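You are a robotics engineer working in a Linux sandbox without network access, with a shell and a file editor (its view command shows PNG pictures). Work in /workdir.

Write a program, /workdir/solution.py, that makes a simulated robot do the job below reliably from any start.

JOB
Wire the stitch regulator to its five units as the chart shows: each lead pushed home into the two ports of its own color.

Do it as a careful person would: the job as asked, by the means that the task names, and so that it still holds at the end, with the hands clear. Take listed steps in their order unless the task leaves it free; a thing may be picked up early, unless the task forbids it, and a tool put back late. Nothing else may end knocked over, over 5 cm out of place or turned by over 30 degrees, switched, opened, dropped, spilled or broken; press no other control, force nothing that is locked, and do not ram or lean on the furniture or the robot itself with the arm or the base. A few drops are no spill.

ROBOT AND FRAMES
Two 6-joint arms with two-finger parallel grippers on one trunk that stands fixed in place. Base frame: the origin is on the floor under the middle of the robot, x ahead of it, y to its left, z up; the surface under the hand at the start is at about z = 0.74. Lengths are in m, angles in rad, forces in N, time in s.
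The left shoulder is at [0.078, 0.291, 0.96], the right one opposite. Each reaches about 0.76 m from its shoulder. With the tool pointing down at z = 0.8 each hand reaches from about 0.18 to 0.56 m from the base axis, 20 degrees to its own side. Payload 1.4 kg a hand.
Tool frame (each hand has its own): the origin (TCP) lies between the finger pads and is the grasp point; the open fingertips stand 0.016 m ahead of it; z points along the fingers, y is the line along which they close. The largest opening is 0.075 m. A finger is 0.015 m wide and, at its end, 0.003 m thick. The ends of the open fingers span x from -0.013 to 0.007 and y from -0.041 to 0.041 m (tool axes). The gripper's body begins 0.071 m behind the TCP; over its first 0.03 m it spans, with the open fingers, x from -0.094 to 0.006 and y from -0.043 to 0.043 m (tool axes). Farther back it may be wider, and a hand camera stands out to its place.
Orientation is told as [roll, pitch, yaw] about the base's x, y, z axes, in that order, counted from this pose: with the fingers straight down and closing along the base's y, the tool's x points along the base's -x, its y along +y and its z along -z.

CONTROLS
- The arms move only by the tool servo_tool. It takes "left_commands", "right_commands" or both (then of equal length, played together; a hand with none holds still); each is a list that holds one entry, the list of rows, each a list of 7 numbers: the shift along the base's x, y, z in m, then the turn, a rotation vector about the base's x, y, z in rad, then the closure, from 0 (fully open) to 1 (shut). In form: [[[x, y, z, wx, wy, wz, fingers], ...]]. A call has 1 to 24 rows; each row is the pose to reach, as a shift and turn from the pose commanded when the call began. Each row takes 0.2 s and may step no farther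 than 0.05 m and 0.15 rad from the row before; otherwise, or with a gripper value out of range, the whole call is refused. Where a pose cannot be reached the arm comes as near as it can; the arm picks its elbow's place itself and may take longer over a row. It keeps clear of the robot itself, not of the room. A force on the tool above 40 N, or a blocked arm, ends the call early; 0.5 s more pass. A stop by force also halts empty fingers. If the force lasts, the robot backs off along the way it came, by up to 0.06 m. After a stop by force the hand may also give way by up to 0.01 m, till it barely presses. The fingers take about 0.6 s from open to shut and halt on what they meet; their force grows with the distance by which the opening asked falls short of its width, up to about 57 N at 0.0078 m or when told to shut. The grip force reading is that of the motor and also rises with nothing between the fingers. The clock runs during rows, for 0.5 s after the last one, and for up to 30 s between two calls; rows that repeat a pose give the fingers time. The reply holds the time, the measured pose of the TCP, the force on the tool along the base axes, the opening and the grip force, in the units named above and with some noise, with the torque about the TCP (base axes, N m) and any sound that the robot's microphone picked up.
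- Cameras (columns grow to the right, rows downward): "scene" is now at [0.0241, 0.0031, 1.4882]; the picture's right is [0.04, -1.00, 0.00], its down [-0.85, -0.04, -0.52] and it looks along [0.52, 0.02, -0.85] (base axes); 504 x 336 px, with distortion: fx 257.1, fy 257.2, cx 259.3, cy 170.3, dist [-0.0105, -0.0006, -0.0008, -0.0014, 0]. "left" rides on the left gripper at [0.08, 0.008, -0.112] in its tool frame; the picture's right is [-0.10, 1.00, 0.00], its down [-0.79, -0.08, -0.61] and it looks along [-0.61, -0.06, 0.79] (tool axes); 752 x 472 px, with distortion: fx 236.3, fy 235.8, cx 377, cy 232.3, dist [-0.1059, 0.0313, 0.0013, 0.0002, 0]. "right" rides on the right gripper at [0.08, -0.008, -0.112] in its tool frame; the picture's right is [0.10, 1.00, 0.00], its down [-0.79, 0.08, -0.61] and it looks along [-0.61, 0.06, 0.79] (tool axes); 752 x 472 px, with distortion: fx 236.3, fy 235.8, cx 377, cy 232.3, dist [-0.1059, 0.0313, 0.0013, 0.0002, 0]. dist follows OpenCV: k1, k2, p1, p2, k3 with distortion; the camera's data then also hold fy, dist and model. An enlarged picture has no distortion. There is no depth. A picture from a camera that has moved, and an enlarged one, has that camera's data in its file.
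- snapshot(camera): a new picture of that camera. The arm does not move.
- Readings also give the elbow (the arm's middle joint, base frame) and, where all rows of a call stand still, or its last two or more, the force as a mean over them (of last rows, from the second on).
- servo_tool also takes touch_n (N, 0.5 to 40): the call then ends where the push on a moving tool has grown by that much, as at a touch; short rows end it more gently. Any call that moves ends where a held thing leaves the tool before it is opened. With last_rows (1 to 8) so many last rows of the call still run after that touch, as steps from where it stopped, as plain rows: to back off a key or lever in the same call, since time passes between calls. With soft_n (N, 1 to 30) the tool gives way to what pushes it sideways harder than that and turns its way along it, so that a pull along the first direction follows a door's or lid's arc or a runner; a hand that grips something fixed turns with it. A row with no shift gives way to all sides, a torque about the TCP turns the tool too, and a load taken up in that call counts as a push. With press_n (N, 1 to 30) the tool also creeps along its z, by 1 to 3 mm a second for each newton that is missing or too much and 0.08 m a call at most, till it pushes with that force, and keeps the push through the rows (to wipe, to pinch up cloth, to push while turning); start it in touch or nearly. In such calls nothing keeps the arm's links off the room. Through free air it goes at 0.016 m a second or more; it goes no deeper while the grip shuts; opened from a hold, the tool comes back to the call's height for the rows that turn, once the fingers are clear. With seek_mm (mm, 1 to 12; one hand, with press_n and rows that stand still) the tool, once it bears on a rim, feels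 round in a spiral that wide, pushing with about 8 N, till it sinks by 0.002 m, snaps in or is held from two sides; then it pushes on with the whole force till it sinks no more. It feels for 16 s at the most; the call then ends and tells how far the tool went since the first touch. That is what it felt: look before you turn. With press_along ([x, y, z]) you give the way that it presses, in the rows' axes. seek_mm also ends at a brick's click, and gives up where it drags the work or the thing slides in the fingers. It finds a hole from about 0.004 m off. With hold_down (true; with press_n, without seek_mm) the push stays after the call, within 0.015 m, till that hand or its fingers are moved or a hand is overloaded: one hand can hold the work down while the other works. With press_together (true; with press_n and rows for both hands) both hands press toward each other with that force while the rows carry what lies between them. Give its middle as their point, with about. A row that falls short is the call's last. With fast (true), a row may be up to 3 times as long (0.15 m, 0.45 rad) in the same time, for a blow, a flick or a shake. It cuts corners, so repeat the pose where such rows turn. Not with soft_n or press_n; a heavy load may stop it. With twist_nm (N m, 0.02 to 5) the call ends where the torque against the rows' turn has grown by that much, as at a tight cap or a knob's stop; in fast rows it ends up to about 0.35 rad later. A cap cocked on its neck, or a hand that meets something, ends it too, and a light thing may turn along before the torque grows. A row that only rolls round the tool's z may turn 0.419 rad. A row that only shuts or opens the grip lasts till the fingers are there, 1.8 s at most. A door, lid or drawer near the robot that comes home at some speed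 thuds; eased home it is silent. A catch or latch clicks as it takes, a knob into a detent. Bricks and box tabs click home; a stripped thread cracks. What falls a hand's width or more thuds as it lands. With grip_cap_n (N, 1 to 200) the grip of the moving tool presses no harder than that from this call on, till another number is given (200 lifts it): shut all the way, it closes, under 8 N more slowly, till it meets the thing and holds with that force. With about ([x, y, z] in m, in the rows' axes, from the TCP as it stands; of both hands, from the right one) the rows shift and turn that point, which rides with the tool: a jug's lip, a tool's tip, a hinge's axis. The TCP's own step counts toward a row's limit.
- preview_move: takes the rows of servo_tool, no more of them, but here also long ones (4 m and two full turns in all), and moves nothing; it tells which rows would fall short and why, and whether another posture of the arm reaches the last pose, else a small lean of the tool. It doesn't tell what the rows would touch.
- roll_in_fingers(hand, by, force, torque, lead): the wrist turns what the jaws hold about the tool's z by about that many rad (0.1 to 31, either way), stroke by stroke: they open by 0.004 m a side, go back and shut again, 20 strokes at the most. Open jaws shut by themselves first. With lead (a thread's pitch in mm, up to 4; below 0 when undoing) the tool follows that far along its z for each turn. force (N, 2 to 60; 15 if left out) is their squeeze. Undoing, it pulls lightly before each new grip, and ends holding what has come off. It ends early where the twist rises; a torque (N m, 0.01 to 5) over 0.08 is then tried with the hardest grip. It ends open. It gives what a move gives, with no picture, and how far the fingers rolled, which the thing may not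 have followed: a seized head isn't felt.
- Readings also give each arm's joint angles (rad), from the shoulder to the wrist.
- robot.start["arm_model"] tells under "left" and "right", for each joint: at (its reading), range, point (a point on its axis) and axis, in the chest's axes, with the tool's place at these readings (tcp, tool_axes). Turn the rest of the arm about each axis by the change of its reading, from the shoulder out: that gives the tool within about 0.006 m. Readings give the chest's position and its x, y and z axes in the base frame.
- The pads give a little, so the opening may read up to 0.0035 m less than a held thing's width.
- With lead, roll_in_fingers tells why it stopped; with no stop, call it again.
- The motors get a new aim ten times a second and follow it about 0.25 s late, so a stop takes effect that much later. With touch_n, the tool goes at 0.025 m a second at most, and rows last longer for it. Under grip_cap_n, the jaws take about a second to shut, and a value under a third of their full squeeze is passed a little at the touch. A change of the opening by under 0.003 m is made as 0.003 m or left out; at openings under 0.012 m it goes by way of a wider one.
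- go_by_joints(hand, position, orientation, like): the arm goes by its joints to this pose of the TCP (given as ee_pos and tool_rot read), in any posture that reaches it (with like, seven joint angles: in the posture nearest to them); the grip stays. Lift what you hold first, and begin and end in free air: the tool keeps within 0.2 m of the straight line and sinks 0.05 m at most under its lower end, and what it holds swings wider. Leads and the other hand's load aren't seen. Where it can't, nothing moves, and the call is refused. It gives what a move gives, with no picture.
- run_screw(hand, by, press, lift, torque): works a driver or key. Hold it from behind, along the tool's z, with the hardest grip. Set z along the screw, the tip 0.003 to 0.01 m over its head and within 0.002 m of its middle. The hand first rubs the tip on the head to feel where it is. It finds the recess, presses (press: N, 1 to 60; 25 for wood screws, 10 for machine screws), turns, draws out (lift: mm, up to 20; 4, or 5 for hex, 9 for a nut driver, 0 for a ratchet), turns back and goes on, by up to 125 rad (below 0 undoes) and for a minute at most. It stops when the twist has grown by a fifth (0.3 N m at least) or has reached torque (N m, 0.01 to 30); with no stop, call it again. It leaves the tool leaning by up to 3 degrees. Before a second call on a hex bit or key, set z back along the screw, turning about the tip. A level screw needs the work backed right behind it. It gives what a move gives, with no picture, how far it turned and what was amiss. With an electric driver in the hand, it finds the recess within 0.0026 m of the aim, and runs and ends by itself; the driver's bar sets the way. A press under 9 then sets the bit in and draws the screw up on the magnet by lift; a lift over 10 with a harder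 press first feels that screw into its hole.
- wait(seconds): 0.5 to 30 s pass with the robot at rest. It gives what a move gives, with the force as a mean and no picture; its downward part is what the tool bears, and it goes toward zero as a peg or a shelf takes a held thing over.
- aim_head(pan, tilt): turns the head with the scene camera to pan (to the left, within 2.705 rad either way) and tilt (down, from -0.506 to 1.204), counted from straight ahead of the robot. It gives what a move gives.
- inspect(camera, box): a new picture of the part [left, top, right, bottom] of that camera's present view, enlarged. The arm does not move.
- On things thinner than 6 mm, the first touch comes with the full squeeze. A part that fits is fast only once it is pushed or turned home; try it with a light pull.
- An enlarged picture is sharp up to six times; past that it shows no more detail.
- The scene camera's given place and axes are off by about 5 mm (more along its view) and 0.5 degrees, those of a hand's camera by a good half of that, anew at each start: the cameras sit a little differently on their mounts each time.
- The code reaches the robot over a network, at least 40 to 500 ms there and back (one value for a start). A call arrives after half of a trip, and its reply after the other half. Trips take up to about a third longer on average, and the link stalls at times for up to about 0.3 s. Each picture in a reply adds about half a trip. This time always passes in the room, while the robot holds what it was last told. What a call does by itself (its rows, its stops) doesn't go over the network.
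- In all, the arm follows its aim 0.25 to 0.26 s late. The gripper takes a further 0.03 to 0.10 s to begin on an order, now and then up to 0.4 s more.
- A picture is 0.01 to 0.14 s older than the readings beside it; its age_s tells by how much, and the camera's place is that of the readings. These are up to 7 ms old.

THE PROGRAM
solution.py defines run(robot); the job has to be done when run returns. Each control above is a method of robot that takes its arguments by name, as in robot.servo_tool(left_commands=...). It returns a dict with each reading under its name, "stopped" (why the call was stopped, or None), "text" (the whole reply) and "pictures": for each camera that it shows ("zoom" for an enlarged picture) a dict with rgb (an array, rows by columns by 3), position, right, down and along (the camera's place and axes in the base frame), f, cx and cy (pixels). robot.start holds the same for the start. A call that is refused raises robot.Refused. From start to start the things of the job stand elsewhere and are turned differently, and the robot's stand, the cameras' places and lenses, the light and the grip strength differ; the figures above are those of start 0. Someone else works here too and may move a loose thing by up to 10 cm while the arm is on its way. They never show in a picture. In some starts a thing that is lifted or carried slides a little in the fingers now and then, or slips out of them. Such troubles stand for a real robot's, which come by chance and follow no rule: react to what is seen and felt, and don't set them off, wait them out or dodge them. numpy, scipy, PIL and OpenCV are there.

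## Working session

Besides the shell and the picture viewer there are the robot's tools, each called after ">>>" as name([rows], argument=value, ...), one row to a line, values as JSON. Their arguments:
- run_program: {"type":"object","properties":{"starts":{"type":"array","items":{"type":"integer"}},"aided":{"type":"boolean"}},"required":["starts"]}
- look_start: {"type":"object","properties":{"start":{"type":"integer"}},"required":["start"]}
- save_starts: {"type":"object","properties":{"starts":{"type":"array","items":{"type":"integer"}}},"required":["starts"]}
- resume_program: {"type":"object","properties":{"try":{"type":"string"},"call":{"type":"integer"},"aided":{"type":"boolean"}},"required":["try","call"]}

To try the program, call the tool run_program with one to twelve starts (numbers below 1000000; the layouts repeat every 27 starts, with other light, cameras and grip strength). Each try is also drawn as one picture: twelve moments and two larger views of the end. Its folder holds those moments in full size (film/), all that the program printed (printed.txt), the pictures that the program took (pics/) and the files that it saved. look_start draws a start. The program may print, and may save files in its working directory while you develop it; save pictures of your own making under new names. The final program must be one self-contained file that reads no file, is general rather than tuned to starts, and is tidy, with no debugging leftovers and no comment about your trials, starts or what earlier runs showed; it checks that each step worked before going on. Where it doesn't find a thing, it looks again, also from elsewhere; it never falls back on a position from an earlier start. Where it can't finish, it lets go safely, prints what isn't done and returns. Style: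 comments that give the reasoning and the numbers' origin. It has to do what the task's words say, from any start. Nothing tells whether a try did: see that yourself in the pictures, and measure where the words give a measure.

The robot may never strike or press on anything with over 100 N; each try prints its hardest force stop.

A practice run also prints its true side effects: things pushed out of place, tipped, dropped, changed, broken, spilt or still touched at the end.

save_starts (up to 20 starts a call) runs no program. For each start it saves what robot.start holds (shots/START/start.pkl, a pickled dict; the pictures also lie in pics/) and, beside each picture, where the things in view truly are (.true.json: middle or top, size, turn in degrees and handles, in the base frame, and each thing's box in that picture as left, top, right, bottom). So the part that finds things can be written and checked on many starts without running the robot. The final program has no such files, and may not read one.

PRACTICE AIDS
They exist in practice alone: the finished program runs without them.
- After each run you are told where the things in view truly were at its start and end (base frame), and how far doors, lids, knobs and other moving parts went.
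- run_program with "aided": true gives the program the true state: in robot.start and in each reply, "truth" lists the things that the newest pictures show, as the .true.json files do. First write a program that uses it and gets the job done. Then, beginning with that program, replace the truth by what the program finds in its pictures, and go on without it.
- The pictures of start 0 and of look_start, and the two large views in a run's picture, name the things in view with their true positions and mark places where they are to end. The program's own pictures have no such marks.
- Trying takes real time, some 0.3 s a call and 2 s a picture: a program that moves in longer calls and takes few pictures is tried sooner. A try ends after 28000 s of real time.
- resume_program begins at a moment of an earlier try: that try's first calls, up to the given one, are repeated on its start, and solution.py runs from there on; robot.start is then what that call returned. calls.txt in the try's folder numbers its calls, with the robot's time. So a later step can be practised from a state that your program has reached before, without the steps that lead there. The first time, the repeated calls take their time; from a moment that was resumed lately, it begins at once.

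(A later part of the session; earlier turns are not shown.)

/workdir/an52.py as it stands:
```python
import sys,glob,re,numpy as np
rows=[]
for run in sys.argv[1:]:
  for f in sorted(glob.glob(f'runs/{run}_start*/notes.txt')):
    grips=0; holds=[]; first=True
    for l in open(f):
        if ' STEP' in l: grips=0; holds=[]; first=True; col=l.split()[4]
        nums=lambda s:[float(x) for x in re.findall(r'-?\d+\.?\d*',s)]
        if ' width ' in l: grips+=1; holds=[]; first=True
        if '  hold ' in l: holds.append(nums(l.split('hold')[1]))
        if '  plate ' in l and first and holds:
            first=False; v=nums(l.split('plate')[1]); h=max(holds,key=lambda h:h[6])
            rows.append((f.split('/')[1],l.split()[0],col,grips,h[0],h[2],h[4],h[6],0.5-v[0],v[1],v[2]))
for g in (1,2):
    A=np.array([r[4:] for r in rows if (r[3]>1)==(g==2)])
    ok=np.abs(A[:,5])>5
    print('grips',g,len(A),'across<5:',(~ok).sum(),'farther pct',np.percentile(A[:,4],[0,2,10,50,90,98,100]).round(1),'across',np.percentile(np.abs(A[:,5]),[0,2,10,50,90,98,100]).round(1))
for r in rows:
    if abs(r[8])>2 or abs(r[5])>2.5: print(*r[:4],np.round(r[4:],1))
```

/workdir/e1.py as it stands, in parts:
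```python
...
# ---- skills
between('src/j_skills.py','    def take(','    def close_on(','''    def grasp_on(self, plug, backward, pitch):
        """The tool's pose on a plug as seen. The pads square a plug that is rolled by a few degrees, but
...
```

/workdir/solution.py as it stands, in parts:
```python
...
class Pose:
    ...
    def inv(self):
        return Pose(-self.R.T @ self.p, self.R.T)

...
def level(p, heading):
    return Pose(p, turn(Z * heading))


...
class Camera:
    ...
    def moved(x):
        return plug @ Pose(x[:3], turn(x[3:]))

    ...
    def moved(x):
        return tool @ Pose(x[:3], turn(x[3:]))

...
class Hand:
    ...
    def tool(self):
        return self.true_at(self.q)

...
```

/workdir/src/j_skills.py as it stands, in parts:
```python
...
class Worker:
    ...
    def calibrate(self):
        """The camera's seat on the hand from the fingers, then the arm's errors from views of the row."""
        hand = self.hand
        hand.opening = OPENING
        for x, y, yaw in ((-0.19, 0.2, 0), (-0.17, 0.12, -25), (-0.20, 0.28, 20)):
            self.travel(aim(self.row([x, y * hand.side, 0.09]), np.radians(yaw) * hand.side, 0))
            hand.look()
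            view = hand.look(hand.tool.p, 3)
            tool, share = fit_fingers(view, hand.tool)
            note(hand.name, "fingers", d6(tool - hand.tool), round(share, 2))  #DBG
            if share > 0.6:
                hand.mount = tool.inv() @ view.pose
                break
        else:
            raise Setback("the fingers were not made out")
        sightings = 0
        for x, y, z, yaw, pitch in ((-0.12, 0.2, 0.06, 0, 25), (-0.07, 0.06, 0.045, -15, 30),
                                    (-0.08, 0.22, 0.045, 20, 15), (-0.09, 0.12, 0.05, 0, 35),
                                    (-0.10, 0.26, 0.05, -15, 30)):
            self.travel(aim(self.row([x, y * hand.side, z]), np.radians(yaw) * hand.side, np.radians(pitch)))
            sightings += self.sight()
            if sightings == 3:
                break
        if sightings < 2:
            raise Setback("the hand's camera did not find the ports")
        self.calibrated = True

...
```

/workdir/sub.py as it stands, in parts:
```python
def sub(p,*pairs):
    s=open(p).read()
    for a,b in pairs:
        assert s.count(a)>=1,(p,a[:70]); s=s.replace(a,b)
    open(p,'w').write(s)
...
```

>>> run_program(starts=[118,119,120,121,135,136,137,138], aided=true)

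```text
start 118: the program ran to its end; ended at 1141 s after 728 calls; force stops 0; side effects: none; picture: runs/049_start118/film.png
truly, at the start (base frame, m): black lead middle [0.424, 0.352, 0.743]; black plug middle [0.311, 0.362, 0.747], turned 114.0 degrees; black plug middle [0.345, 0.285, 0.747], turned 114.0 degrees; yellow lead middle [0.507, 0.224, 0.743]; yellow plug middle [0.46, 0.333, 0.748], turned 67.0 degrees; yellow plug middle [0.428, 0.256, 0.747], turned 67.0 degrees; green lead middle [0.526, 0.049, 0.743]; green plug middle [0.451, 0.076, 0.747], turned 109.0 degrees; green plug middle [0.478, -0.004, 0.747], turned 109.0 degrees; blue lead middle [0.425, -0.049, 0.743]; blue plug middle [0.336, 0.025, 0.747], turned 85.0 degrees; blue plug middle [0.328, -0.059, 0.747], turned 85.0 degrees; red lead middle [0.517, -0.269, 0.743]; red plug middle [0.431, -0.256, 0.747], turned 92.0 degrees; red plug middle [0.433, -0.34, 0.747], turned 92.0 degrees
truly, at the end (base frame, m): black lead middle [0.488, 0.27, 0.761]; black plug middle [0.53, 0.385, 0.782], turned -90.0 degrees; black plug middle [0.53, 0.15, 0.782], turned -90.0 degrees; yellow lead middle [0.508, 0.193, 0.765]; yellow plug middle [0.531, 0.305, 0.782], turned -90.0 degrees; yellow plug middle [0.531, 0.1, 0.782], turned -90.0 degrees; green lead middle [0.486, 0.117, 0.763]; green plug middle [0.531, 0.05, 0.782], turned -90.0 degrees; green plug middle [0.531, 0.228, 0.782], turned -90.0 degrees; blue lead middle [0.478, -0.11, 0.768]; blue plug middle [0.53, -0.155, 0.782], turned -90.0 degrees; blue plug middle [0.529, 0.0, 0.782], turned 90.0 degrees; red lead middle [0.473, -0.158, 0.759]; red plug middle [0.54, -0.05, 0.782], turned -90.0 degrees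; red plug middle [0.54, -0.265, 0.782], turned -90.0 degrees
Setback with the green lead: the plug did not go in
Setback with the green lead: the fingers did not get round the plug
Setback with the green lead: no free way
Setback with the green lead: the fingers do not hold the plug alone
Setback with the green lead: the fingers do not hold the plug alone
Setback with the green lead: the plug lies otherwise than planned
All ten plugs are home.
calls 728 clock 1137.6

start 119: the program ran to its end; ended at 982 s after 636 calls; force stops 0; side effects: none; picture: runs/049_start119/film.png
truly, at the start (base frame, m): black lead middle [0.468, 0.395, 0.743]; black plug middle [0.386, 0.425, 0.747], turned 99.0 degrees; black plug middle [0.398, 0.342, 0.747], turned 99.0 degrees; yellow lead middle [0.408, 0.226, 0.743]; yellow plug middle [0.314, 0.284, 0.747], turned 80.0 degrees; yellow plug middle [0.3, 0.202, 0.747], turned 80.0 degrees; green lead middle [0.45, 0.102, 0.743]; green plug middle [0.342, 0.114, 0.747], turned 116.0 degrees; green plug middle [0.379, 0.039, 0.747], turned 116.0 degrees; blue lead middle [0.433, -0.016, 0.743]; blue plug middle [0.326, -0.03, 0.747], turned 120.0 degrees; blue plug middle [0.367, -0.103, 0.747], turned 120.0 degrees; red lead middle [0.469, -0.194, 0.743]; red plug middle [0.373, -0.165, 0.747], turned 113.0 degrees; red plug middle [0.405, -0.243, 0.747], turned 113.0 degrees
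truly, at the end (base frame, m): black lead middle [0.436, 0.316, 0.756]; black plug middle [0.48, 0.435, 0.782], turned -90.0 degrees; black plug middle [0.48, 0.2, 0.782], turned -90.0 degrees; yellow lead middle [0.44, 0.239, 0.762]; yellow plug middle [0.481, 0.355, 0.782], turned -90.0 degrees; yellow plug middle [0.481, 0.15, 0.782], turned -90.0 degrees; green lead middle [0.452, 0.222, 0.763]; green plug middle [0.481, 0.1, 0.782], turned 90.0 degrees; green plug middle [0.481, 0.278, 0.782], turned -90.0 degrees; blue lead middle [0.386, -0.024, 0.76]; blue plug middle [0.479, -0.105, 0.782], turned -90.0 degrees; blue plug middle [0.479, 0.05, 0.782], turned -90.0 degrees; red lead middle [0.428, -0.112, 0.768]; red plug middle [0.49, 0.0, 0.782], turned -90.0 degrees; red plug middle [0.49, -0.215, 0.782], turned -90.0 degrees
Setback with the yellow lead: the fingers do not hold the plug alone
Setback with the yellow lead: the fingers do not hold the plug alone
All ten plugs are home.
calls 636 clock 979.7

start 120: the program ran to its end; ended at 971 s after 581 calls; force stops 0; side effects: none; picture: runs/049_start120/film.png
truly, at the start (base frame, m): black lead middle [0.522, 0.366, 0.748]; black plug middle [0.502, 0.451, 0.747], turned 50.0 degrees; black plug middle [0.448, 0.386, 0.747], turned 50.0 degrees; yellow lead middle [0.46, 0.233, 0.743]; yellow plug middle [0.356, 0.27, 0.747], turned 93.0 degrees; yellow plug middle [0.36, 0.186, 0.747], turned 93.0 degrees; green lead middle [0.526, -0.007, 0.744]; green plug middle [0.489, -0.006, 0.747], turned 69.0 degrees; green plug middle [0.458, -0.084, 0.747], turned 69.0 degrees; blue lead middle [0.486, -0.094, 0.743]; blue plug middle [0.386, -0.049, 0.747], turned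 94.0 degrees; blue plug middle [0.391, -0.133, 0.747], turned 94.0 degrees; red lead middle [0.52, -0.264, 0.743]; red plug middle [0.474, -0.218, 0.747], turned 54.0 degrees; red plug middle [0.425, -0.286, 0.747], turned 54.0 degrees
truly, at the end (base frame, m): black lead middle [0.489, 0.294, 0.782]; black plug middle [0.529, 0.385, 0.782], turned -91.0 degrees; black plug middle [0.53, 0.15, 0.782], turned -90.0 degrees; yellow lead middle [0.483, 0.193, 0.762]; yellow plug middle [0.532, 0.305, 0.782], turned -90.0 degrees; yellow plug middle [0.531, 0.1, 0.782], turned -90.0 degrees; green lead middle [0.45, 0.112, 0.762]; green plug middle [0.531, 0.05, 0.782], turned -90.0 degrees; green plug middle [0.531, 0.228, 0.782], turned -89.0 degrees; blue lead middle [0.509, -0.059, 0.762]; blue plug middle [0.529, 0.0, 0.782], turned -90.0 degrees; blue plug middle [0.529, -0.155, 0.782], turned -90.0 degrees; red lead middle [0.496, -0.148, 0.764]; red plug middle [0.54, -0.05, 0.782], turned -90.0 degrees; red plug middle [0.54, -0.265, 0.782], turned -90.0 degrees
All ten plugs are home.
calls 581 clock 968.2

start 121: the program ran to its end; ended at 1086 s after 680 calls; force stops 0; side effects: none; picture: runs/049_start121/film.png
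truly, at the start (base frame, m): black lead middle [0.47, 0.327, 0.746]; black plug middle [0.447, 0.404, 0.747], turned 59.0 degrees; black plug middle [0.404, 0.332, 0.747], turned 59.0 degrees; yellow lead middle [0.414, 0.248, 0.743]; yellow plug middle [0.304, 0.285, 0.747], turned 103.0 degrees; yellow plug middle [0.323, 0.204, 0.747], turned 103.0 degrees; green lead middle [0.473, 0.04, 0.743]; green plug middle [0.406, 0.072, 0.747], turned 85.0 degrees; green plug middle [0.399, -0.012, 0.747], turned 85.0 degrees; blue lead middle [0.359, -0.06, 0.743]; blue plug middle [0.257, -0.008, 0.747], turned 95.0 degrees; blue plug middle [0.264, -0.091, 0.747], turned 95.0 degrees; red lead middle [0.449, -0.304, 0.743]; red plug middle [0.357, -0.27, 0.747], turned 80.0 degrees; red plug middle [0.342, -0.353, 0.747], turned 80.0 degrees
truly, at the end (base frame, m): black lead middle [0.438, 0.258, 0.775]; black plug middle [0.48, 0.15, 0.782], turned -90.0 degrees; black plug middle [0.48, 0.385, 0.782], turned -89.0 degrees; yellow lead middle [0.393, 0.209, 0.759]; yellow plug middle [0.482, 0.1, 0.782], turned -90.0 degrees; yellow plug middle [0.481, 0.305, 0.782], turned -90.0 degrees; green lead middle [0.465, 0.148, 0.762]; green plug middle [0.481, 0.228, 0.782], turned -90.0 degrees; green plug middle [0.481, 0.05, 0.782], turned -90.0 degrees; blue lead middle [0.452, -0.058, 0.761]; blue plug middle [0.479, 0.0, 0.782], turned -90.0 degrees; blue plug middle [0.479, -0.155, 0.782], turned -91.0 degrees; red lead middle [0.42, -0.165, 0.76]; red plug middle [0.49, -0.05, 0.782], turned -90.0 degrees; red plug middle [0.49, -0.265, 0.782], turned -90.0 degrees
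Setback with the black lead: the fingers do not hold the plug alone
Setback with the green lead: the plug lies otherwise than planned
All ten plugs are home.
calls 680 clock 1083.2

start 135: the program ran to its end; ended at 1188 s after 636 calls; force stops 0; side effects: none; picture: runs/049_start135/film.png
truly, at the start (base frame, m): black lead middle [0.439, 0.34, 0.743]; black plug middle [0.357, 0.412, 0.747], turned 72.0 degrees; black plug middle [0.33, 0.332, 0.747], turned 72.0 degrees; yellow lead middle [0.517, 0.195, 0.743]; yellow plug middle [0.426, 0.207, 0.747], turned 121.0 degrees; yellow plug middle [0.47, 0.135, 0.747], turned 121.0 degrees; green lead middle [0.534, 0.041, 0.754]; green plug middle [0.492, 0.065, 0.747], turned 84.0 degrees; green plug middle [0.484, -0.018, 0.747], turned 84.0 degrees; blue lead middle [0.423, -0.13, 0.743]; blue plug middle [0.334, -0.068, 0.747], turned 78.0 degrees; blue plug middle [0.316, -0.15, 0.747], turned 78.0 degrees; red lead middle [0.494, -0.267, 0.743]; red plug middle [0.389, -0.3, 0.747], turned 126.0 degrees; red plug middle [0.439, -0.368, 0.747], turned 126.0 degrees
truly, at the end (base frame, m): black lead middle [0.47, 0.277, 0.761]; black plug middle [0.53, 0.385, 0.782], turned -90.0 degrees; black plug middle [0.53, 0.15, 0.782], turned -90.0 degrees; yellow lead middle [0.516, 0.202, 0.76]; yellow plug middle [0.532, 0.305, 0.782], turned -90.0 degrees; yellow plug middle [0.531, 0.1, 0.782], turned -91.0 degrees; green lead middle [0.496, 0.121, 0.792]; green plug middle [0.532, 0.228, 0.782], turned -90.0 degrees; green plug middle [0.532, 0.05, 0.782], turned -90.0 degrees; blue lead middle [0.507, -0.056, 0.761]; blue plug middle [0.529, 0.0, 0.782], turned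 -90.0 degrees; blue plug middle [0.529, -0.155, 0.782], turned -90.0 degrees; red lead middle [0.474, -0.167, 0.762]; red plug middle [0.54, -0.05, 0.782], turned -90.0 degrees; red plug middle [0.54, -0.265, 0.782], turned -90.0 degrees
All ten plugs are home.
calls 636 clock 1184.0

start 136: the program ran to its end; ended at 848 s after 555 calls; force stops 0; side effects: none; picture: runs/049_start136/film.png
truly, at the start (base frame, m): black lead middle [0.478, 0.405, 0.743]; black plug middle [0.427, 0.458, 0.747], turned 79.0 degrees; black plug middle [0.411, 0.375, 0.747], turned 79.0 degrees; yellow lead middle [0.469, 0.252, 0.743]; yellow plug middle [0.383, 0.304, 0.747], turned 112.0 degrees; yellow plug middle [0.414, 0.226, 0.747], turned 112.0 degrees; green lead middle [0.386, 0.155, 0.743]; green plug middle [0.276, 0.133, 0.747], turned 127.0 degrees; green plug middle [0.326, 0.066, 0.747], turned 127.0 degrees; blue lead middle [0.479, -0.029, 0.743]; blue plug middle [0.407, 0.015, 0.747], turned 121.0 degrees; blue plug middle [0.451, -0.056, 0.747], turned 121.0 degrees; red lead middle [0.493, -0.217, 0.744]; red plug middle [0.439, -0.21, 0.747], turned 96.0 degrees; red plug middle [0.448, -0.294, 0.747], turned 96.0 degrees
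truly, at the end (base frame, m): black lead middle [0.417, 0.315, 0.761]; black plug middle [0.48, 0.2, 0.782], turned -91.0 degrees; black plug middle [0.48, 0.435, 0.782], turned -90.0 degrees; yellow lead middle [0.439, 0.262, 0.763]; yellow plug middle [0.481, 0.355, 0.782], turned -90.0 degrees; yellow plug middle [0.481, 0.15, 0.782], turned -90.0 degrees; green lead middle [0.405, 0.18, 0.765]; green plug middle [0.482, 0.1, 0.782], turned -90.0 degrees; green plug middle [0.481, 0.278, 0.782], turned -90.0 degrees; blue lead middle [0.441, -0.042, 0.764]; blue plug middle [0.479, 0.05, 0.782], turned -90.0 degrees; blue plug middle [0.479, -0.105, 0.782], turned -90.0 degrees; red lead middle [0.44, -0.105, 0.772]; red plug middle [0.49, 0.0, 0.782], turned -90.0 degrees; red plug middle [0.49, -0.215, 0.782], turned -90.0 degrees
Setback with the blue lead: out of reach
Setback with the yellow lead: no free way
All ten plugs are home.
calls 555 clock 845.4

start 137: the program ran to its end; ended at 1096 s after 657 calls; force stops 0; side effects: none; picture: runs/049_start137/film.png
truly, at the start (base frame, m): black lead middle [0.46, 0.373, 0.743]; black plug middle [0.387, 0.463, 0.747], turned 87.0 degrees; black plug middle [0.382, 0.379, 0.747], turned 87.0 degrees; yellow lead middle [0.468, 0.157, 0.743]; yellow plug middle [0.405, 0.132, 0.747], turned 101.0 degrees; yellow plug middle [0.42, 0.049, 0.747], turned 102.0 degrees; green lead middle [0.371, 0.07, 0.743]; green plug middle [0.273, 0.139, 0.747], turned 82.0 degrees; green plug middle [0.263, 0.056, 0.747], turned 83.0 degrees; blue lead middle [0.469, -0.086, 0.743]; blue plug middle [0.379, -0.055, 0.747], turned 125.0 degrees; blue plug middle [0.428, -0.124, 0.747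], turned 125.0 degrees; red lead middle [0.444, -0.232, 0.743]; red plug middle [0.341, -0.178, 0.747], turned 89.0 degrees; red plug middle [0.339, -0.262, 0.747], turned 89.0 degrees
truly, at the end (base frame, m): black lead middle [0.415, 0.26, 0.772]; black plug middle [0.48, 0.385, 0.782], turned -90.0 degrees; black plug middle [0.48, 0.15, 0.782], turned -90.0 degrees; yellow lead middle [0.46, 0.201, 0.76]; yellow plug middle [0.481, 0.305, 0.782], turned -90.0 degrees; yellow plug middle [0.481, 0.1, 0.782], turned -90.0 degrees; green lead middle [0.432, 0.139, 0.762]; green plug middle [0.482, 0.228, 0.782], turned -90.0 degrees; green plug middle [0.482, 0.05, 0.782], turned -90.0 degrees; blue lead middle [0.459, -0.102, 0.762]; blue plug middle [0.48, 0.0, 0.782], turned -90.0 degrees; blue plug middle [0.479, -0.155, 0.782], turned -90.0 degrees; red lead middle [0.433, -0.152, 0.762]; red plug middle [0.49, -0.265, 0.782], turned -90.0 degrees; red plug middle [0.49, -0.05, 0.782], turned -90.0 degrees
Setback with the black lead: the fingers do not hold the plug alone
Setback with the black lead: the fingers do not hold the plug alone
Setback with the red lead: no free way
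All ten plugs are home.
calls 657 clock 1093.6

start 138: the program ran to its end; ended at 1408 s after 690 calls; force stops 0; side effects: none; picture: runs/049_start138/film.png
truly, at the start (base frame, m): black lead middle [0.438, 0.276, 0.743]; black plug middle [0.344, 0.331, 0.747], turned 84.0 degrees; black plug middle [0.334, 0.248, 0.747], turned 82.0 degrees; yellow lead middle [0.476, 0.113, 0.743]; yellow plug middle [0.395, 0.152, 0.747], turned 113.0 degrees; yellow plug middle [0.428, 0.075, 0.747], turned 113.0 degrees; green lead middle [0.474, -0.055, 0.743]; green plug middle [0.402, -0.033, 0.747], turned 110.0 degrees; green plug middle [0.43, -0.112, 0.747], turned 110.0 degrees; blue lead middle [0.444, -0.205, 0.743]; blue plug middle [0.342, -0.182, 0.747], turned 102.0 degrees; blue plug middle [0.36, -0.264, 0.747], turned 102.0 degrees; red lead middle [0.447, -0.34, 0.743]; red plug middle [0.333, -0.331, 0.747], turned 120.0 degrees; red plug middle [0.376, -0.404, 0.747], turned 120.0 degrees; wiring chart middle [0.731, -0.133, 0.873], turned -96.0 degrees
truly, at the end (base frame, m): black lead middle [0.447, 0.165, 0.76]; black plug middle [0.48, 0.285, 0.782], turned -90.0 degrees; black plug middle [0.48, 0.05, 0.782], turned -90.0 degrees; yellow lead middle [0.464, 0.1, 0.763]; yellow plug middle [0.481, 0.205, 0.782], turned -90.0 degrees; yellow plug middle [0.481, 0.0, 0.782], turned -90.0 degrees; green lead middle [0.424, 0.028, 0.772]; green plug middle [0.481, 0.128, 0.782], turned -90.0 degrees; green plug middle [0.481, -0.05, 0.782], turned -90.0 degrees; blue lead middle [0.466, -0.197, 0.762]; blue plug middle [0.479, -0.1, 0.782], turned -90.0 degrees; blue plug middle [0.479, -0.255, 0.782], turned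 -90.0 degrees; red lead middle [0.424, -0.257, 0.759]; red plug middle [0.49, -0.15, 0.782], turned -90.0 degrees; red plug middle [0.49, -0.365, 0.782], turned -90.0 degrees; quilting thread cone middle [0.425, 0.5, 0.79], turned -90.0 degrees
Setback with the yellow lead: the fingers do not hold the plug alone
Setback with the blue lead: no free way
All ten plugs are home.
calls 690 clock 1403.0
```

```bash
cd /workdir && cp -r src src_049 && cat > an62.py <<'EOF'
import glob,re,numpy as np,os
A=[]
for f in sorted(glob.glob('runs/049_start*/notes.txt')):
    L=[l for l in open(f).read().split('\n') if l]
    for i,l in enumerate(L):
        if ' loose [' in l:
            h=next((k for k in L[i+1:i+5] if ' hold [' in k),None)
            g=lambda k:float(re.search(r'\[(.*?)\]',k).group(1).split()[0])
            A.append((g(l),float(l.split()[-2]),g(h) if h else np.nan))
            if h and abs(g(h))>4: print(f.split('/')[1],l[:75],'|',h[:70])
A=np.array(A); print(len(A),'loose share',np.percentile(A[:,1],[5,25,50]),'drift',np.percentile(A[:,0],[5,25,50,75,95]),'left',np.nanpercentile(A[:,2],[5,25,50,75,95]))
EOF
python3 an62.py; grep -h "fingers \[" runs/049_start*/notes.txt | awk '{print $NF}' | tr '\n' ' '; python3 an52.py 049_start{118,119,120,121,135,136,137,138} 2>&1 | tail -20; python3 brief.py 049_start118 | cut -c1-150 | tail -45
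```

```text
049_start118 94   loose [-2.1 -1.3  2.4] [  0.4 -18.6  -5.8] 1.0 0.0209 | 97   hold [-5.1 -0.3  4.2] [ -0.2 -13.3   0.2] 1.0 0.0171
049_start118 104   loose [-1.1  1.5  2.6] [ 1.9 14.9  0.3] 0.85 0.0213 | 107   hold [ 9.5 -0.3  0.6] [-0.7 13.4  0. ] 0.93 0.0171
049_start118 114   loose [ 4.  -0.   2.6] [  1.5 -13.3  -8.3] 0.45 0.0213 | 117   hold [-5.9  0.  13. ] [-0.6  7.6  0.1] 0.64 0.0171
049_start118 255   loose [-17.5   1.1   2. ] [  1.2  -0.7 -10.7] 1.0 0.0213 | 259   hold [-10.8  -0.6   1.4] [ 0.1 -0.4  0. ] 1.0 0.0171
049_start118 264   loose [-13.6  -0.7   2.3] [ 3.1 -1.2 -9.8] 0.85 0.0213 | 268   hold [-10.5  -0.1   3.9] [ 0.8  1.  -0. ] 0.82 0.0171
049_start118 273   loose [ 9.5 -0.2 -2.8] [ 1.7 -6.7 -7.7] 0.81 0.0213 | 277   hold [-7.8 -0.1  1. ] [ 1.6 -0.8 -0.1] 1.0 0.0171
049_start118 332   loose [-8.8 -1.4  3.8] [ 0.3 -5.6 -8.6] 1.0 0.0213 | 336   hold [-6.8 -0.1  2. ] [-0.  -1.9  0. ] 1.0 0.0171
049_start118 567   loose [-6.  -1.3  1.4] [ 0.5 -0.9 -8.4] 0.97 0.0213 | 571   hold [-4.5 -0.1  1.6] [ 1.3 -1.2  0. ] 1.0 0.0171
049_start119 60   loose [-4.9 -1.3  2.1] [ 0.4 -0.6 -8.7] 0.96 0.021 | 64   hold [-5.3 -0.1  2.1] [ 0.  -0.5 -0.1] 1.0 0.0171
049_start119 211   loose [7.2 1.3 1.2] [ 2.1 13.8 -5.7] 0.92 0.021 | 215   hold [ 4.5 -0.3  2.5] [-0.1 15.1 -0. ] 1.0 0.0171
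049_start119 222   loose [-1.   0.6  4.3] [ 0.2  2.8 -2.7] 0.74 0.021 | 225   hold [ 4.8 -0.2  3.8] [ 0.2  1.8 -0. ] 1.0 0.0168
049_start120 350   loose [-3.7 -0.7  2.2] [-0.8 -4.2  8.7] 0.95 0.0211 | 354   hold [-7.   0.3  0.6] [ 0.   0.2 -0.2] 0.91 0.0172
049_start121 99   loose [-6.3 -2.7 -0.4] [-0.9 10.1  2.8] 0.74 0.0211 | 103   hold [-18.6  -1.    2.7] [-0.4  8.4  0.2] 0.98 0.0173
049_start121 108   loose [-2.2  1.4  1.4] [ 0.1  0.8 -1.8] 0.41 0.0211 | 111   hold [ 6.9 -1.6 -8.3] [-1.5  5.   0.2] 0.68 0.0174
049_start135 77   loose [ 8.5  1.  -4.7] [-2.1 19.2  4.3] 0.88 0.0211 | 81   hold [11.8  0.3 -5.6] [-0.9 19.4  0.1] 0.92 0.0172
049_start135 88   loose [ 0.3 -1.3  5.1] [-0.2  2.4  3.1] 0.7 0.0211 | 91   hold [ 6.3 -0.2  3.8] [-0.7  3.1  0. ] 1.0 0.0169
049_start135 96   loose [-0.3  0.3  4.3] [-0.6  2.4  5. ] 0.71 0.0211 | 99   hold [6.9 0.4 1.1] [-0.4 -1.4  0.1] 1.0 0.0172
049_start135 298   loose [-13.6   1.2   3. ] [-3.6  1.6 -5.5] 0.93 0.0211 | 302   hold [-6.4 -0.2  1.5] [-0.4  0.4  0. ] 1.0 0.0169
049_start136 232   loose [-8.6 -1.1  0.8] [-0.1  0.1 -8.3] 1.0 0.021 | 236   hold [-7.4 -0.   1.1] [-0.9  1.3  0.2] 1.0 0.0171
049_start136 357   loose [-7.9  0.7  1.4] [ 0.7 -2.9  7.8] 1.0 0.021 | 361   hold [-8.3  0.2  0.4] [-1.9  0.1  0. ] 1.0 0.0171
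049_start136 399   loose [-5.1  0.7 -0. ] [0.3 2.  1.5] 0.82 0.021 | 403   hold [-5.2  0.5  0.4] [ 0.3 -0.6 -0.1] 1.0 0.0171
049_start137 355   loose [ 8.3 -2.2 -8.2] [  0.2 -10.4   4.5] 0.82 0.0211 | 359   hold [-16.9  -0.6   0.1] [-0.4 -0.5  0.5] 0.95 0.0172
049_start137 394   loose [-3.6 -2.3 -0.3] [0.1 3.9 2.2] 0.77 0.0211 | 398   hold [-6.1 -0.3 -0.6] [-0.4 -0.1 -0. ] 0.99 0.0169
049_start138 516   loose [ 7.9  3.1 -5.7] [-1.3 18.2  3.2] 0.83 0.0212 | 520   hold [ 9.8  0.4 -6.4] [-0.4 18.3  0. ] 0.91 0.017
69 loose share [0.444 0.76  0.88 ] drift [-12.72  -5.3   -2.1    2.3    8.42] left [-10.17  -3.9    0.4    2.35   6.9 ]
0.81 0.99 0.9 0.89 1.0 1.0 0.86 0.99 1.0 1.0 0.73 1.0 1.0 1.0 0.96 1.0 Traceback (most recent call last):
  File "/workdir/an52.py", line 16, in <module>
    ok=np.abs(A[:,5])>5
              ~^^^^^
IndexError: too many indices for array: array is 1-dimensional, but 2 were indexed
   [31] bla(-234,311 206) bla(-200,234 208) bla(-41,434 195) yel(-116,205 157) yel(-83,282 157) gre(-90,27 198) gre(-65,-53 198) blu(-217,-108 175) bl
31 3.7 right green (-65,-53 198) B 25 -> (-157,-78 255) g   [47] gre(-154,-69 231) 
47 1.0 left green (-154,-69 231) A 35 ->  2 g t1.7 f P! P   [81] gre(-96,50 228) 
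81 2.4 left green (-96,50 228) A 3 -> (-97,67 327) 5 g g g g g **  the plug did not go in   [137] gre(-138,93 314) 
137 2.4 left green (-138,93 314) A 35 ->  5 **  the fingers did not get round the plug   [156] gre(-133,91 285) 
156 2.6 left green (-133,91 285) A 35 ->  5 g **  no free way   [183] gre(-139,98 291) 
183 4.1 left green (-139,98 291) A 35 ->  5 g **  the fingers do not hold the plug alone   [197] gre(-114,97 230) 
197 2.6 left green (-114,97 230) A 3 -> (-114,127 263) 5 g **  the fingers do not hold the plug alone   [213] gre(-121,89 230) 
213 3.9 left green (-116,86 236) A 20 -> (-112,95 298) 5 **  the plug lies otherwise than planned   [224]  
224 4.6 left green (-116,86 236) B -12 -> (-127,4 270) g   [240] gre(-120,31 227) 
240 2.5 left green (-120,31 227) A 20 -> (-100,0 260) 5 g g g g t0.9 f P P! P   [302]  
302 6.2 left yellow (-116,206 158) B 3 -> (-186,100 270) g   [318] yel(-187,106 217) 
318 3.2 left yellow (-187,106 217) A -12 -> (-173,108 289) 4 g g t0.3 f P! P   [361]  
361 5.6 left yellow (-83,282 158) B 15 -> (-80,230 75) g   [377] yel(-90,233 56) 
377 2.6 left yellow (-90,233 56) A 35 ->  1 g t1. f f f P! P   [421]  
421 4.1 right red (-104,-306 180) B 3 -> (-142,-198 90) g   [437] red(-138,-204 123) 
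437 2.4 right red (-138,-204 123) A 20 -> (-129,-208 61) 7 g g t-0.5 t-0.4 f P P! P   [486] red(-121,-382 237) 
486 1.6 right red (-121,-382 237) A -12 -> (-116,-366 298) 9 g g t2.1 f P P P P P! P   [538]  
538 3.0 left black (-200,235 208) B -12 -> (-171,122 285) g   [554] bla(-176,128 243) 
554 1.8 left black (-176,128 243) A 20 -> (-176,128 272) 3 g g t1.3 f P! P   [595] bla(-238,307 181) 
595 2.9 left black (-238,307 181) B 3 -> (-137,313 75) g   [611] bla(-162,340 100) 
611 0.6 left black (-162,340 100) A 35 ->  0 g t1.2 f P! P   [645]  
645 2.2 right blue (-211,-25 173) A -25 -> (-211,-25 130) 8 g g t1.6 f P! P   [686] blu(-226,-129 151) 
686 2.8 right blue (-226,-129 151) A 3 -> (-226,-129 113) 6 g g t1.7 f P! P   [728]  
```

```bash
cd /workdir && cat >> an62.py <<'EOF'
print()
for f in sorted(glob.glob('runs/049_start*/notes.txt')):
    L=[l for l in open(f).read().split('\n') if l]
    for i,l in enumerate(L):
        if ' loose [' in l:
            h=next((k for k in L[i+1:i+5] if ' hold [' in k),None)
            v=np.array(' '.join(re.findall(r'\[(.*?)\]',l)).split(),float)
            if h and abs(v[0])>3.5 and float(l.split()[-2])>0.6: print(f"{v[0]:6.1f} z{v[2]:5.1f} pitch{v[4]:6.1f} twist{v[5]:6.1f} share {l.split()[-2]} -> {g(h):6.1f}")
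EOF
python3 an62.py | sed -n '/^$/,$p' | sort -n
```

```text
 -17.5 z  2.0 pitch  -0.7 twist -10.7 share 1.0 ->  -10.8
 -13.6 z  2.3 pitch  -1.2 twist  -9.8 share 0.85 ->  -10.5
 -13.6 z  3.0 pitch   1.6 twist  -5.5 share 0.93 ->   -6.4
  -9.2 z  1.9 pitch   0.5 twist   7.2 share 1.0 ->   -3.7
  -8.8 z  3.8 pitch  -5.6 twist  -8.6 share 1.0 ->   -6.8
  -8.6 z  0.8 pitch   0.1 twist  -8.3 share 1.0 ->   -7.4
  -7.9 z  1.4 pitch  -2.9 twist   7.8 share 1.0 ->   -8.3
  -7.8 z  3.0 pitch   0.5 twist  -1.7 share 1.0 ->    1.5
  -7.3 z  1.3 pitch  -0.1 twist   8.3 share 0.87 ->   -2.1
  -6.4 z  1.2 pitch   0.3 twist  -8.7 share 1.0 ->   -1.7
  -6.3 z -0.4 pitch  10.1 twist   2.8 share 0.74 ->  -18.6
  -6.0 z  1.4 pitch  -0.9 twist  -8.4 share 0.97 ->   -4.5
  -5.8 z  1.1 pitch  -0.5 twist   8.6 share 0.88 ->   -3.3
  -5.3 z  2.7 pitch  -6.1 twist  -9.2 share 0.75 ->    2.3
  -5.1 z  2.0 pitch  -0.2 twist  -8.8 share 1.0 ->    0.3
  -5.1 z -0.0 pitch   2.0 twist   1.5 share 0.82 ->   -5.2
  -5.0 z  0.8 pitch  -1.1 twist   8.5 share 1.0 ->   -2.4
  -4.9 z  2.1 pitch  -0.6 twist  -8.7 share 0.96 ->   -5.3
  -4.8 z  1.8 pitch  -0.3 twist  -8.1 share 1.0 ->   -0.2
  -4.6 z  0.8 pitch  -1.0 twist   8.6 share 0.96 ->   -3.3
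  -4.3 z  1.6 pitch  -0.6 twist   8.1 share 1.0 ->    0.5
  -3.7 z  2.2 pitch  -4.2 twist   8.7 share 0.95 ->   -7.0
  -3.6 z -0.3 pitch   3.9 twist   2.2 share 0.77 ->   -6.1

   4.4 z  1.3 pitch  -1.9 twist  -2.4 share 1.0 ->    3.9
   6.2 z  1.0 pitch  15.7 twist  -7.8 share 0.88 ->   -2.8
   7.1 z  2.2 pitch  -9.5 twist   8.3 share 0.94 ->    0.7
   7.2 z  1.2 pitch  13.8 twist  -5.7 share 0.92 ->    4.5
   7.9 z -5.7 pitch  18.2 twist   3.2 share 0.83 ->    9.8
   8.3 z -8.2 pitch -10.4 twist   4.5 share 0.82 ->  -16.9
   8.5 z -4.7 pitch  19.2 twist   4.3 share 0.88 ->   11.8
   9.5 z -2.8 pitch  -6.7 twist  -7.7 share 0.81 ->   -7.8
  12.2 z -7.0 pitch  19.6 twist   4.3 share 0.85 ->   -1.1
  15.0 z -8.2 pitch  19.4 twist   2.8 share 0.85 ->    0.9
```

```bash
cd /workdir && cat > ed.py <<'EOF'
from sub import *
sub('src/j_skills.py',('''        if share > 0.6:
            plug = plug @ level(X * plug.inv()(hand.tool(seen.p)), 0)
''','''        moved = plug.inv() @ hand.tool @ seen
        if share > 0.7 and -0.0015 < moved.p[2] < 0.0045 and abs(moved.R[2, 0]) < 0.12:     # seen flat on the table
            plug = plug @ level(1.4 * moved.p * X, 0)       # it leans on a finger, which drags it part of the way
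'''))
EOF
python3 ed.py; python3 final.py; python3 -m py_compile solution.py; grep -n -i "note(\|truth\|DBG\|start[0-9]\|trial\| runs\b" solution.py | head; sed -n 1,60p solution.py; cp solution.py sol_050.py
```

```text
unused def run
undefined set() lines 1897 longest 120
1637:        """A plug that is guided by its port turns between the pads. Its axis runs through the port's mouth,
"""Wires the stitch regulator to its five units: each lead goes into the two ports of its colour.

The job is a loop of single steps, each planned from a new look of the head over the table:
  - lay a plug so that a hand can take it pointing at its port, or clear it from under a lead to come;
  - take a plug, feel for the port's plate and mouth, and push until the catch snaps;
  - push once more on a plug that is seen to stand out.
A step that does not work out ends with the plug put down and the hand parked. The next look then finds
things as they are, which also covers plugs that have slipped, sprung back or been moved by someone else.

The arms' readings are some millimetres and degrees off, and a port takes a tip from 1.5 mm off. So each hand
steers by its own camera, which sees the fingers, the plug and the row of ports alike.
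Lengths are in metres and angles in radians, unless a line says otherwise.
"""
import itertools
from collections import Counter, defaultdict, namedtuple
from contextlib import suppress

import cv2
import numpy as np
from scipy.linalg import block_diag
from scipy.ndimage import gaussian_filter1d, map_coordinates
from scipy.spatial.distance import cdist
from scipy.spatial.transform import Rotation

# ---------------------------------------------------------------------------
# The things of the job, as measured in enlarged pictures
# ---------------------------------------------------------------------------
TABLE = 0.74
# The units stand fixed in one row. Each port: its colour and its place along the row,
# counted to the left from the regulator's middle port.
PORTS = [("black", 0.335), ("yellow", 0.255), ("green", 0.178),
         ("black", 0.100), ("yellow", 0.050), ("green", 0.0), ("blue", -0.050), ("red", -0.100),
         ("blue", -0.205), ("red", -0.315)]
PORT_Z = TABLE + 0.042
PLATE = np.array([0.01505, 0.01355])        # half width and height of a port's plate, inside its white frame
COLOURS = ["black", "yellow", "green", "blue", "red"]

# ---------------------------------------------------------------------------
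# Geometry
# ---------------------------------------------------------------------------
X, Y, Z = np.eye(3)
DOWN = np.diag([-1.0, 1.0, -1.0])           # the tool's axes at roll = pitch = yaw = 0


def turn(vector):
    return cv2.Rodrigues(np.asarray(vector, float))[0]


def turn_of(matrix):
    return Rotation.from_matrix(matrix).as_rotvec()


def unit(vector):
    return vector / np.linalg.norm(vector, axis=-1, keepdims=True)


def wrap(angle):
    return (angle + np.pi) % (2 * np.pi) - np.pi
```

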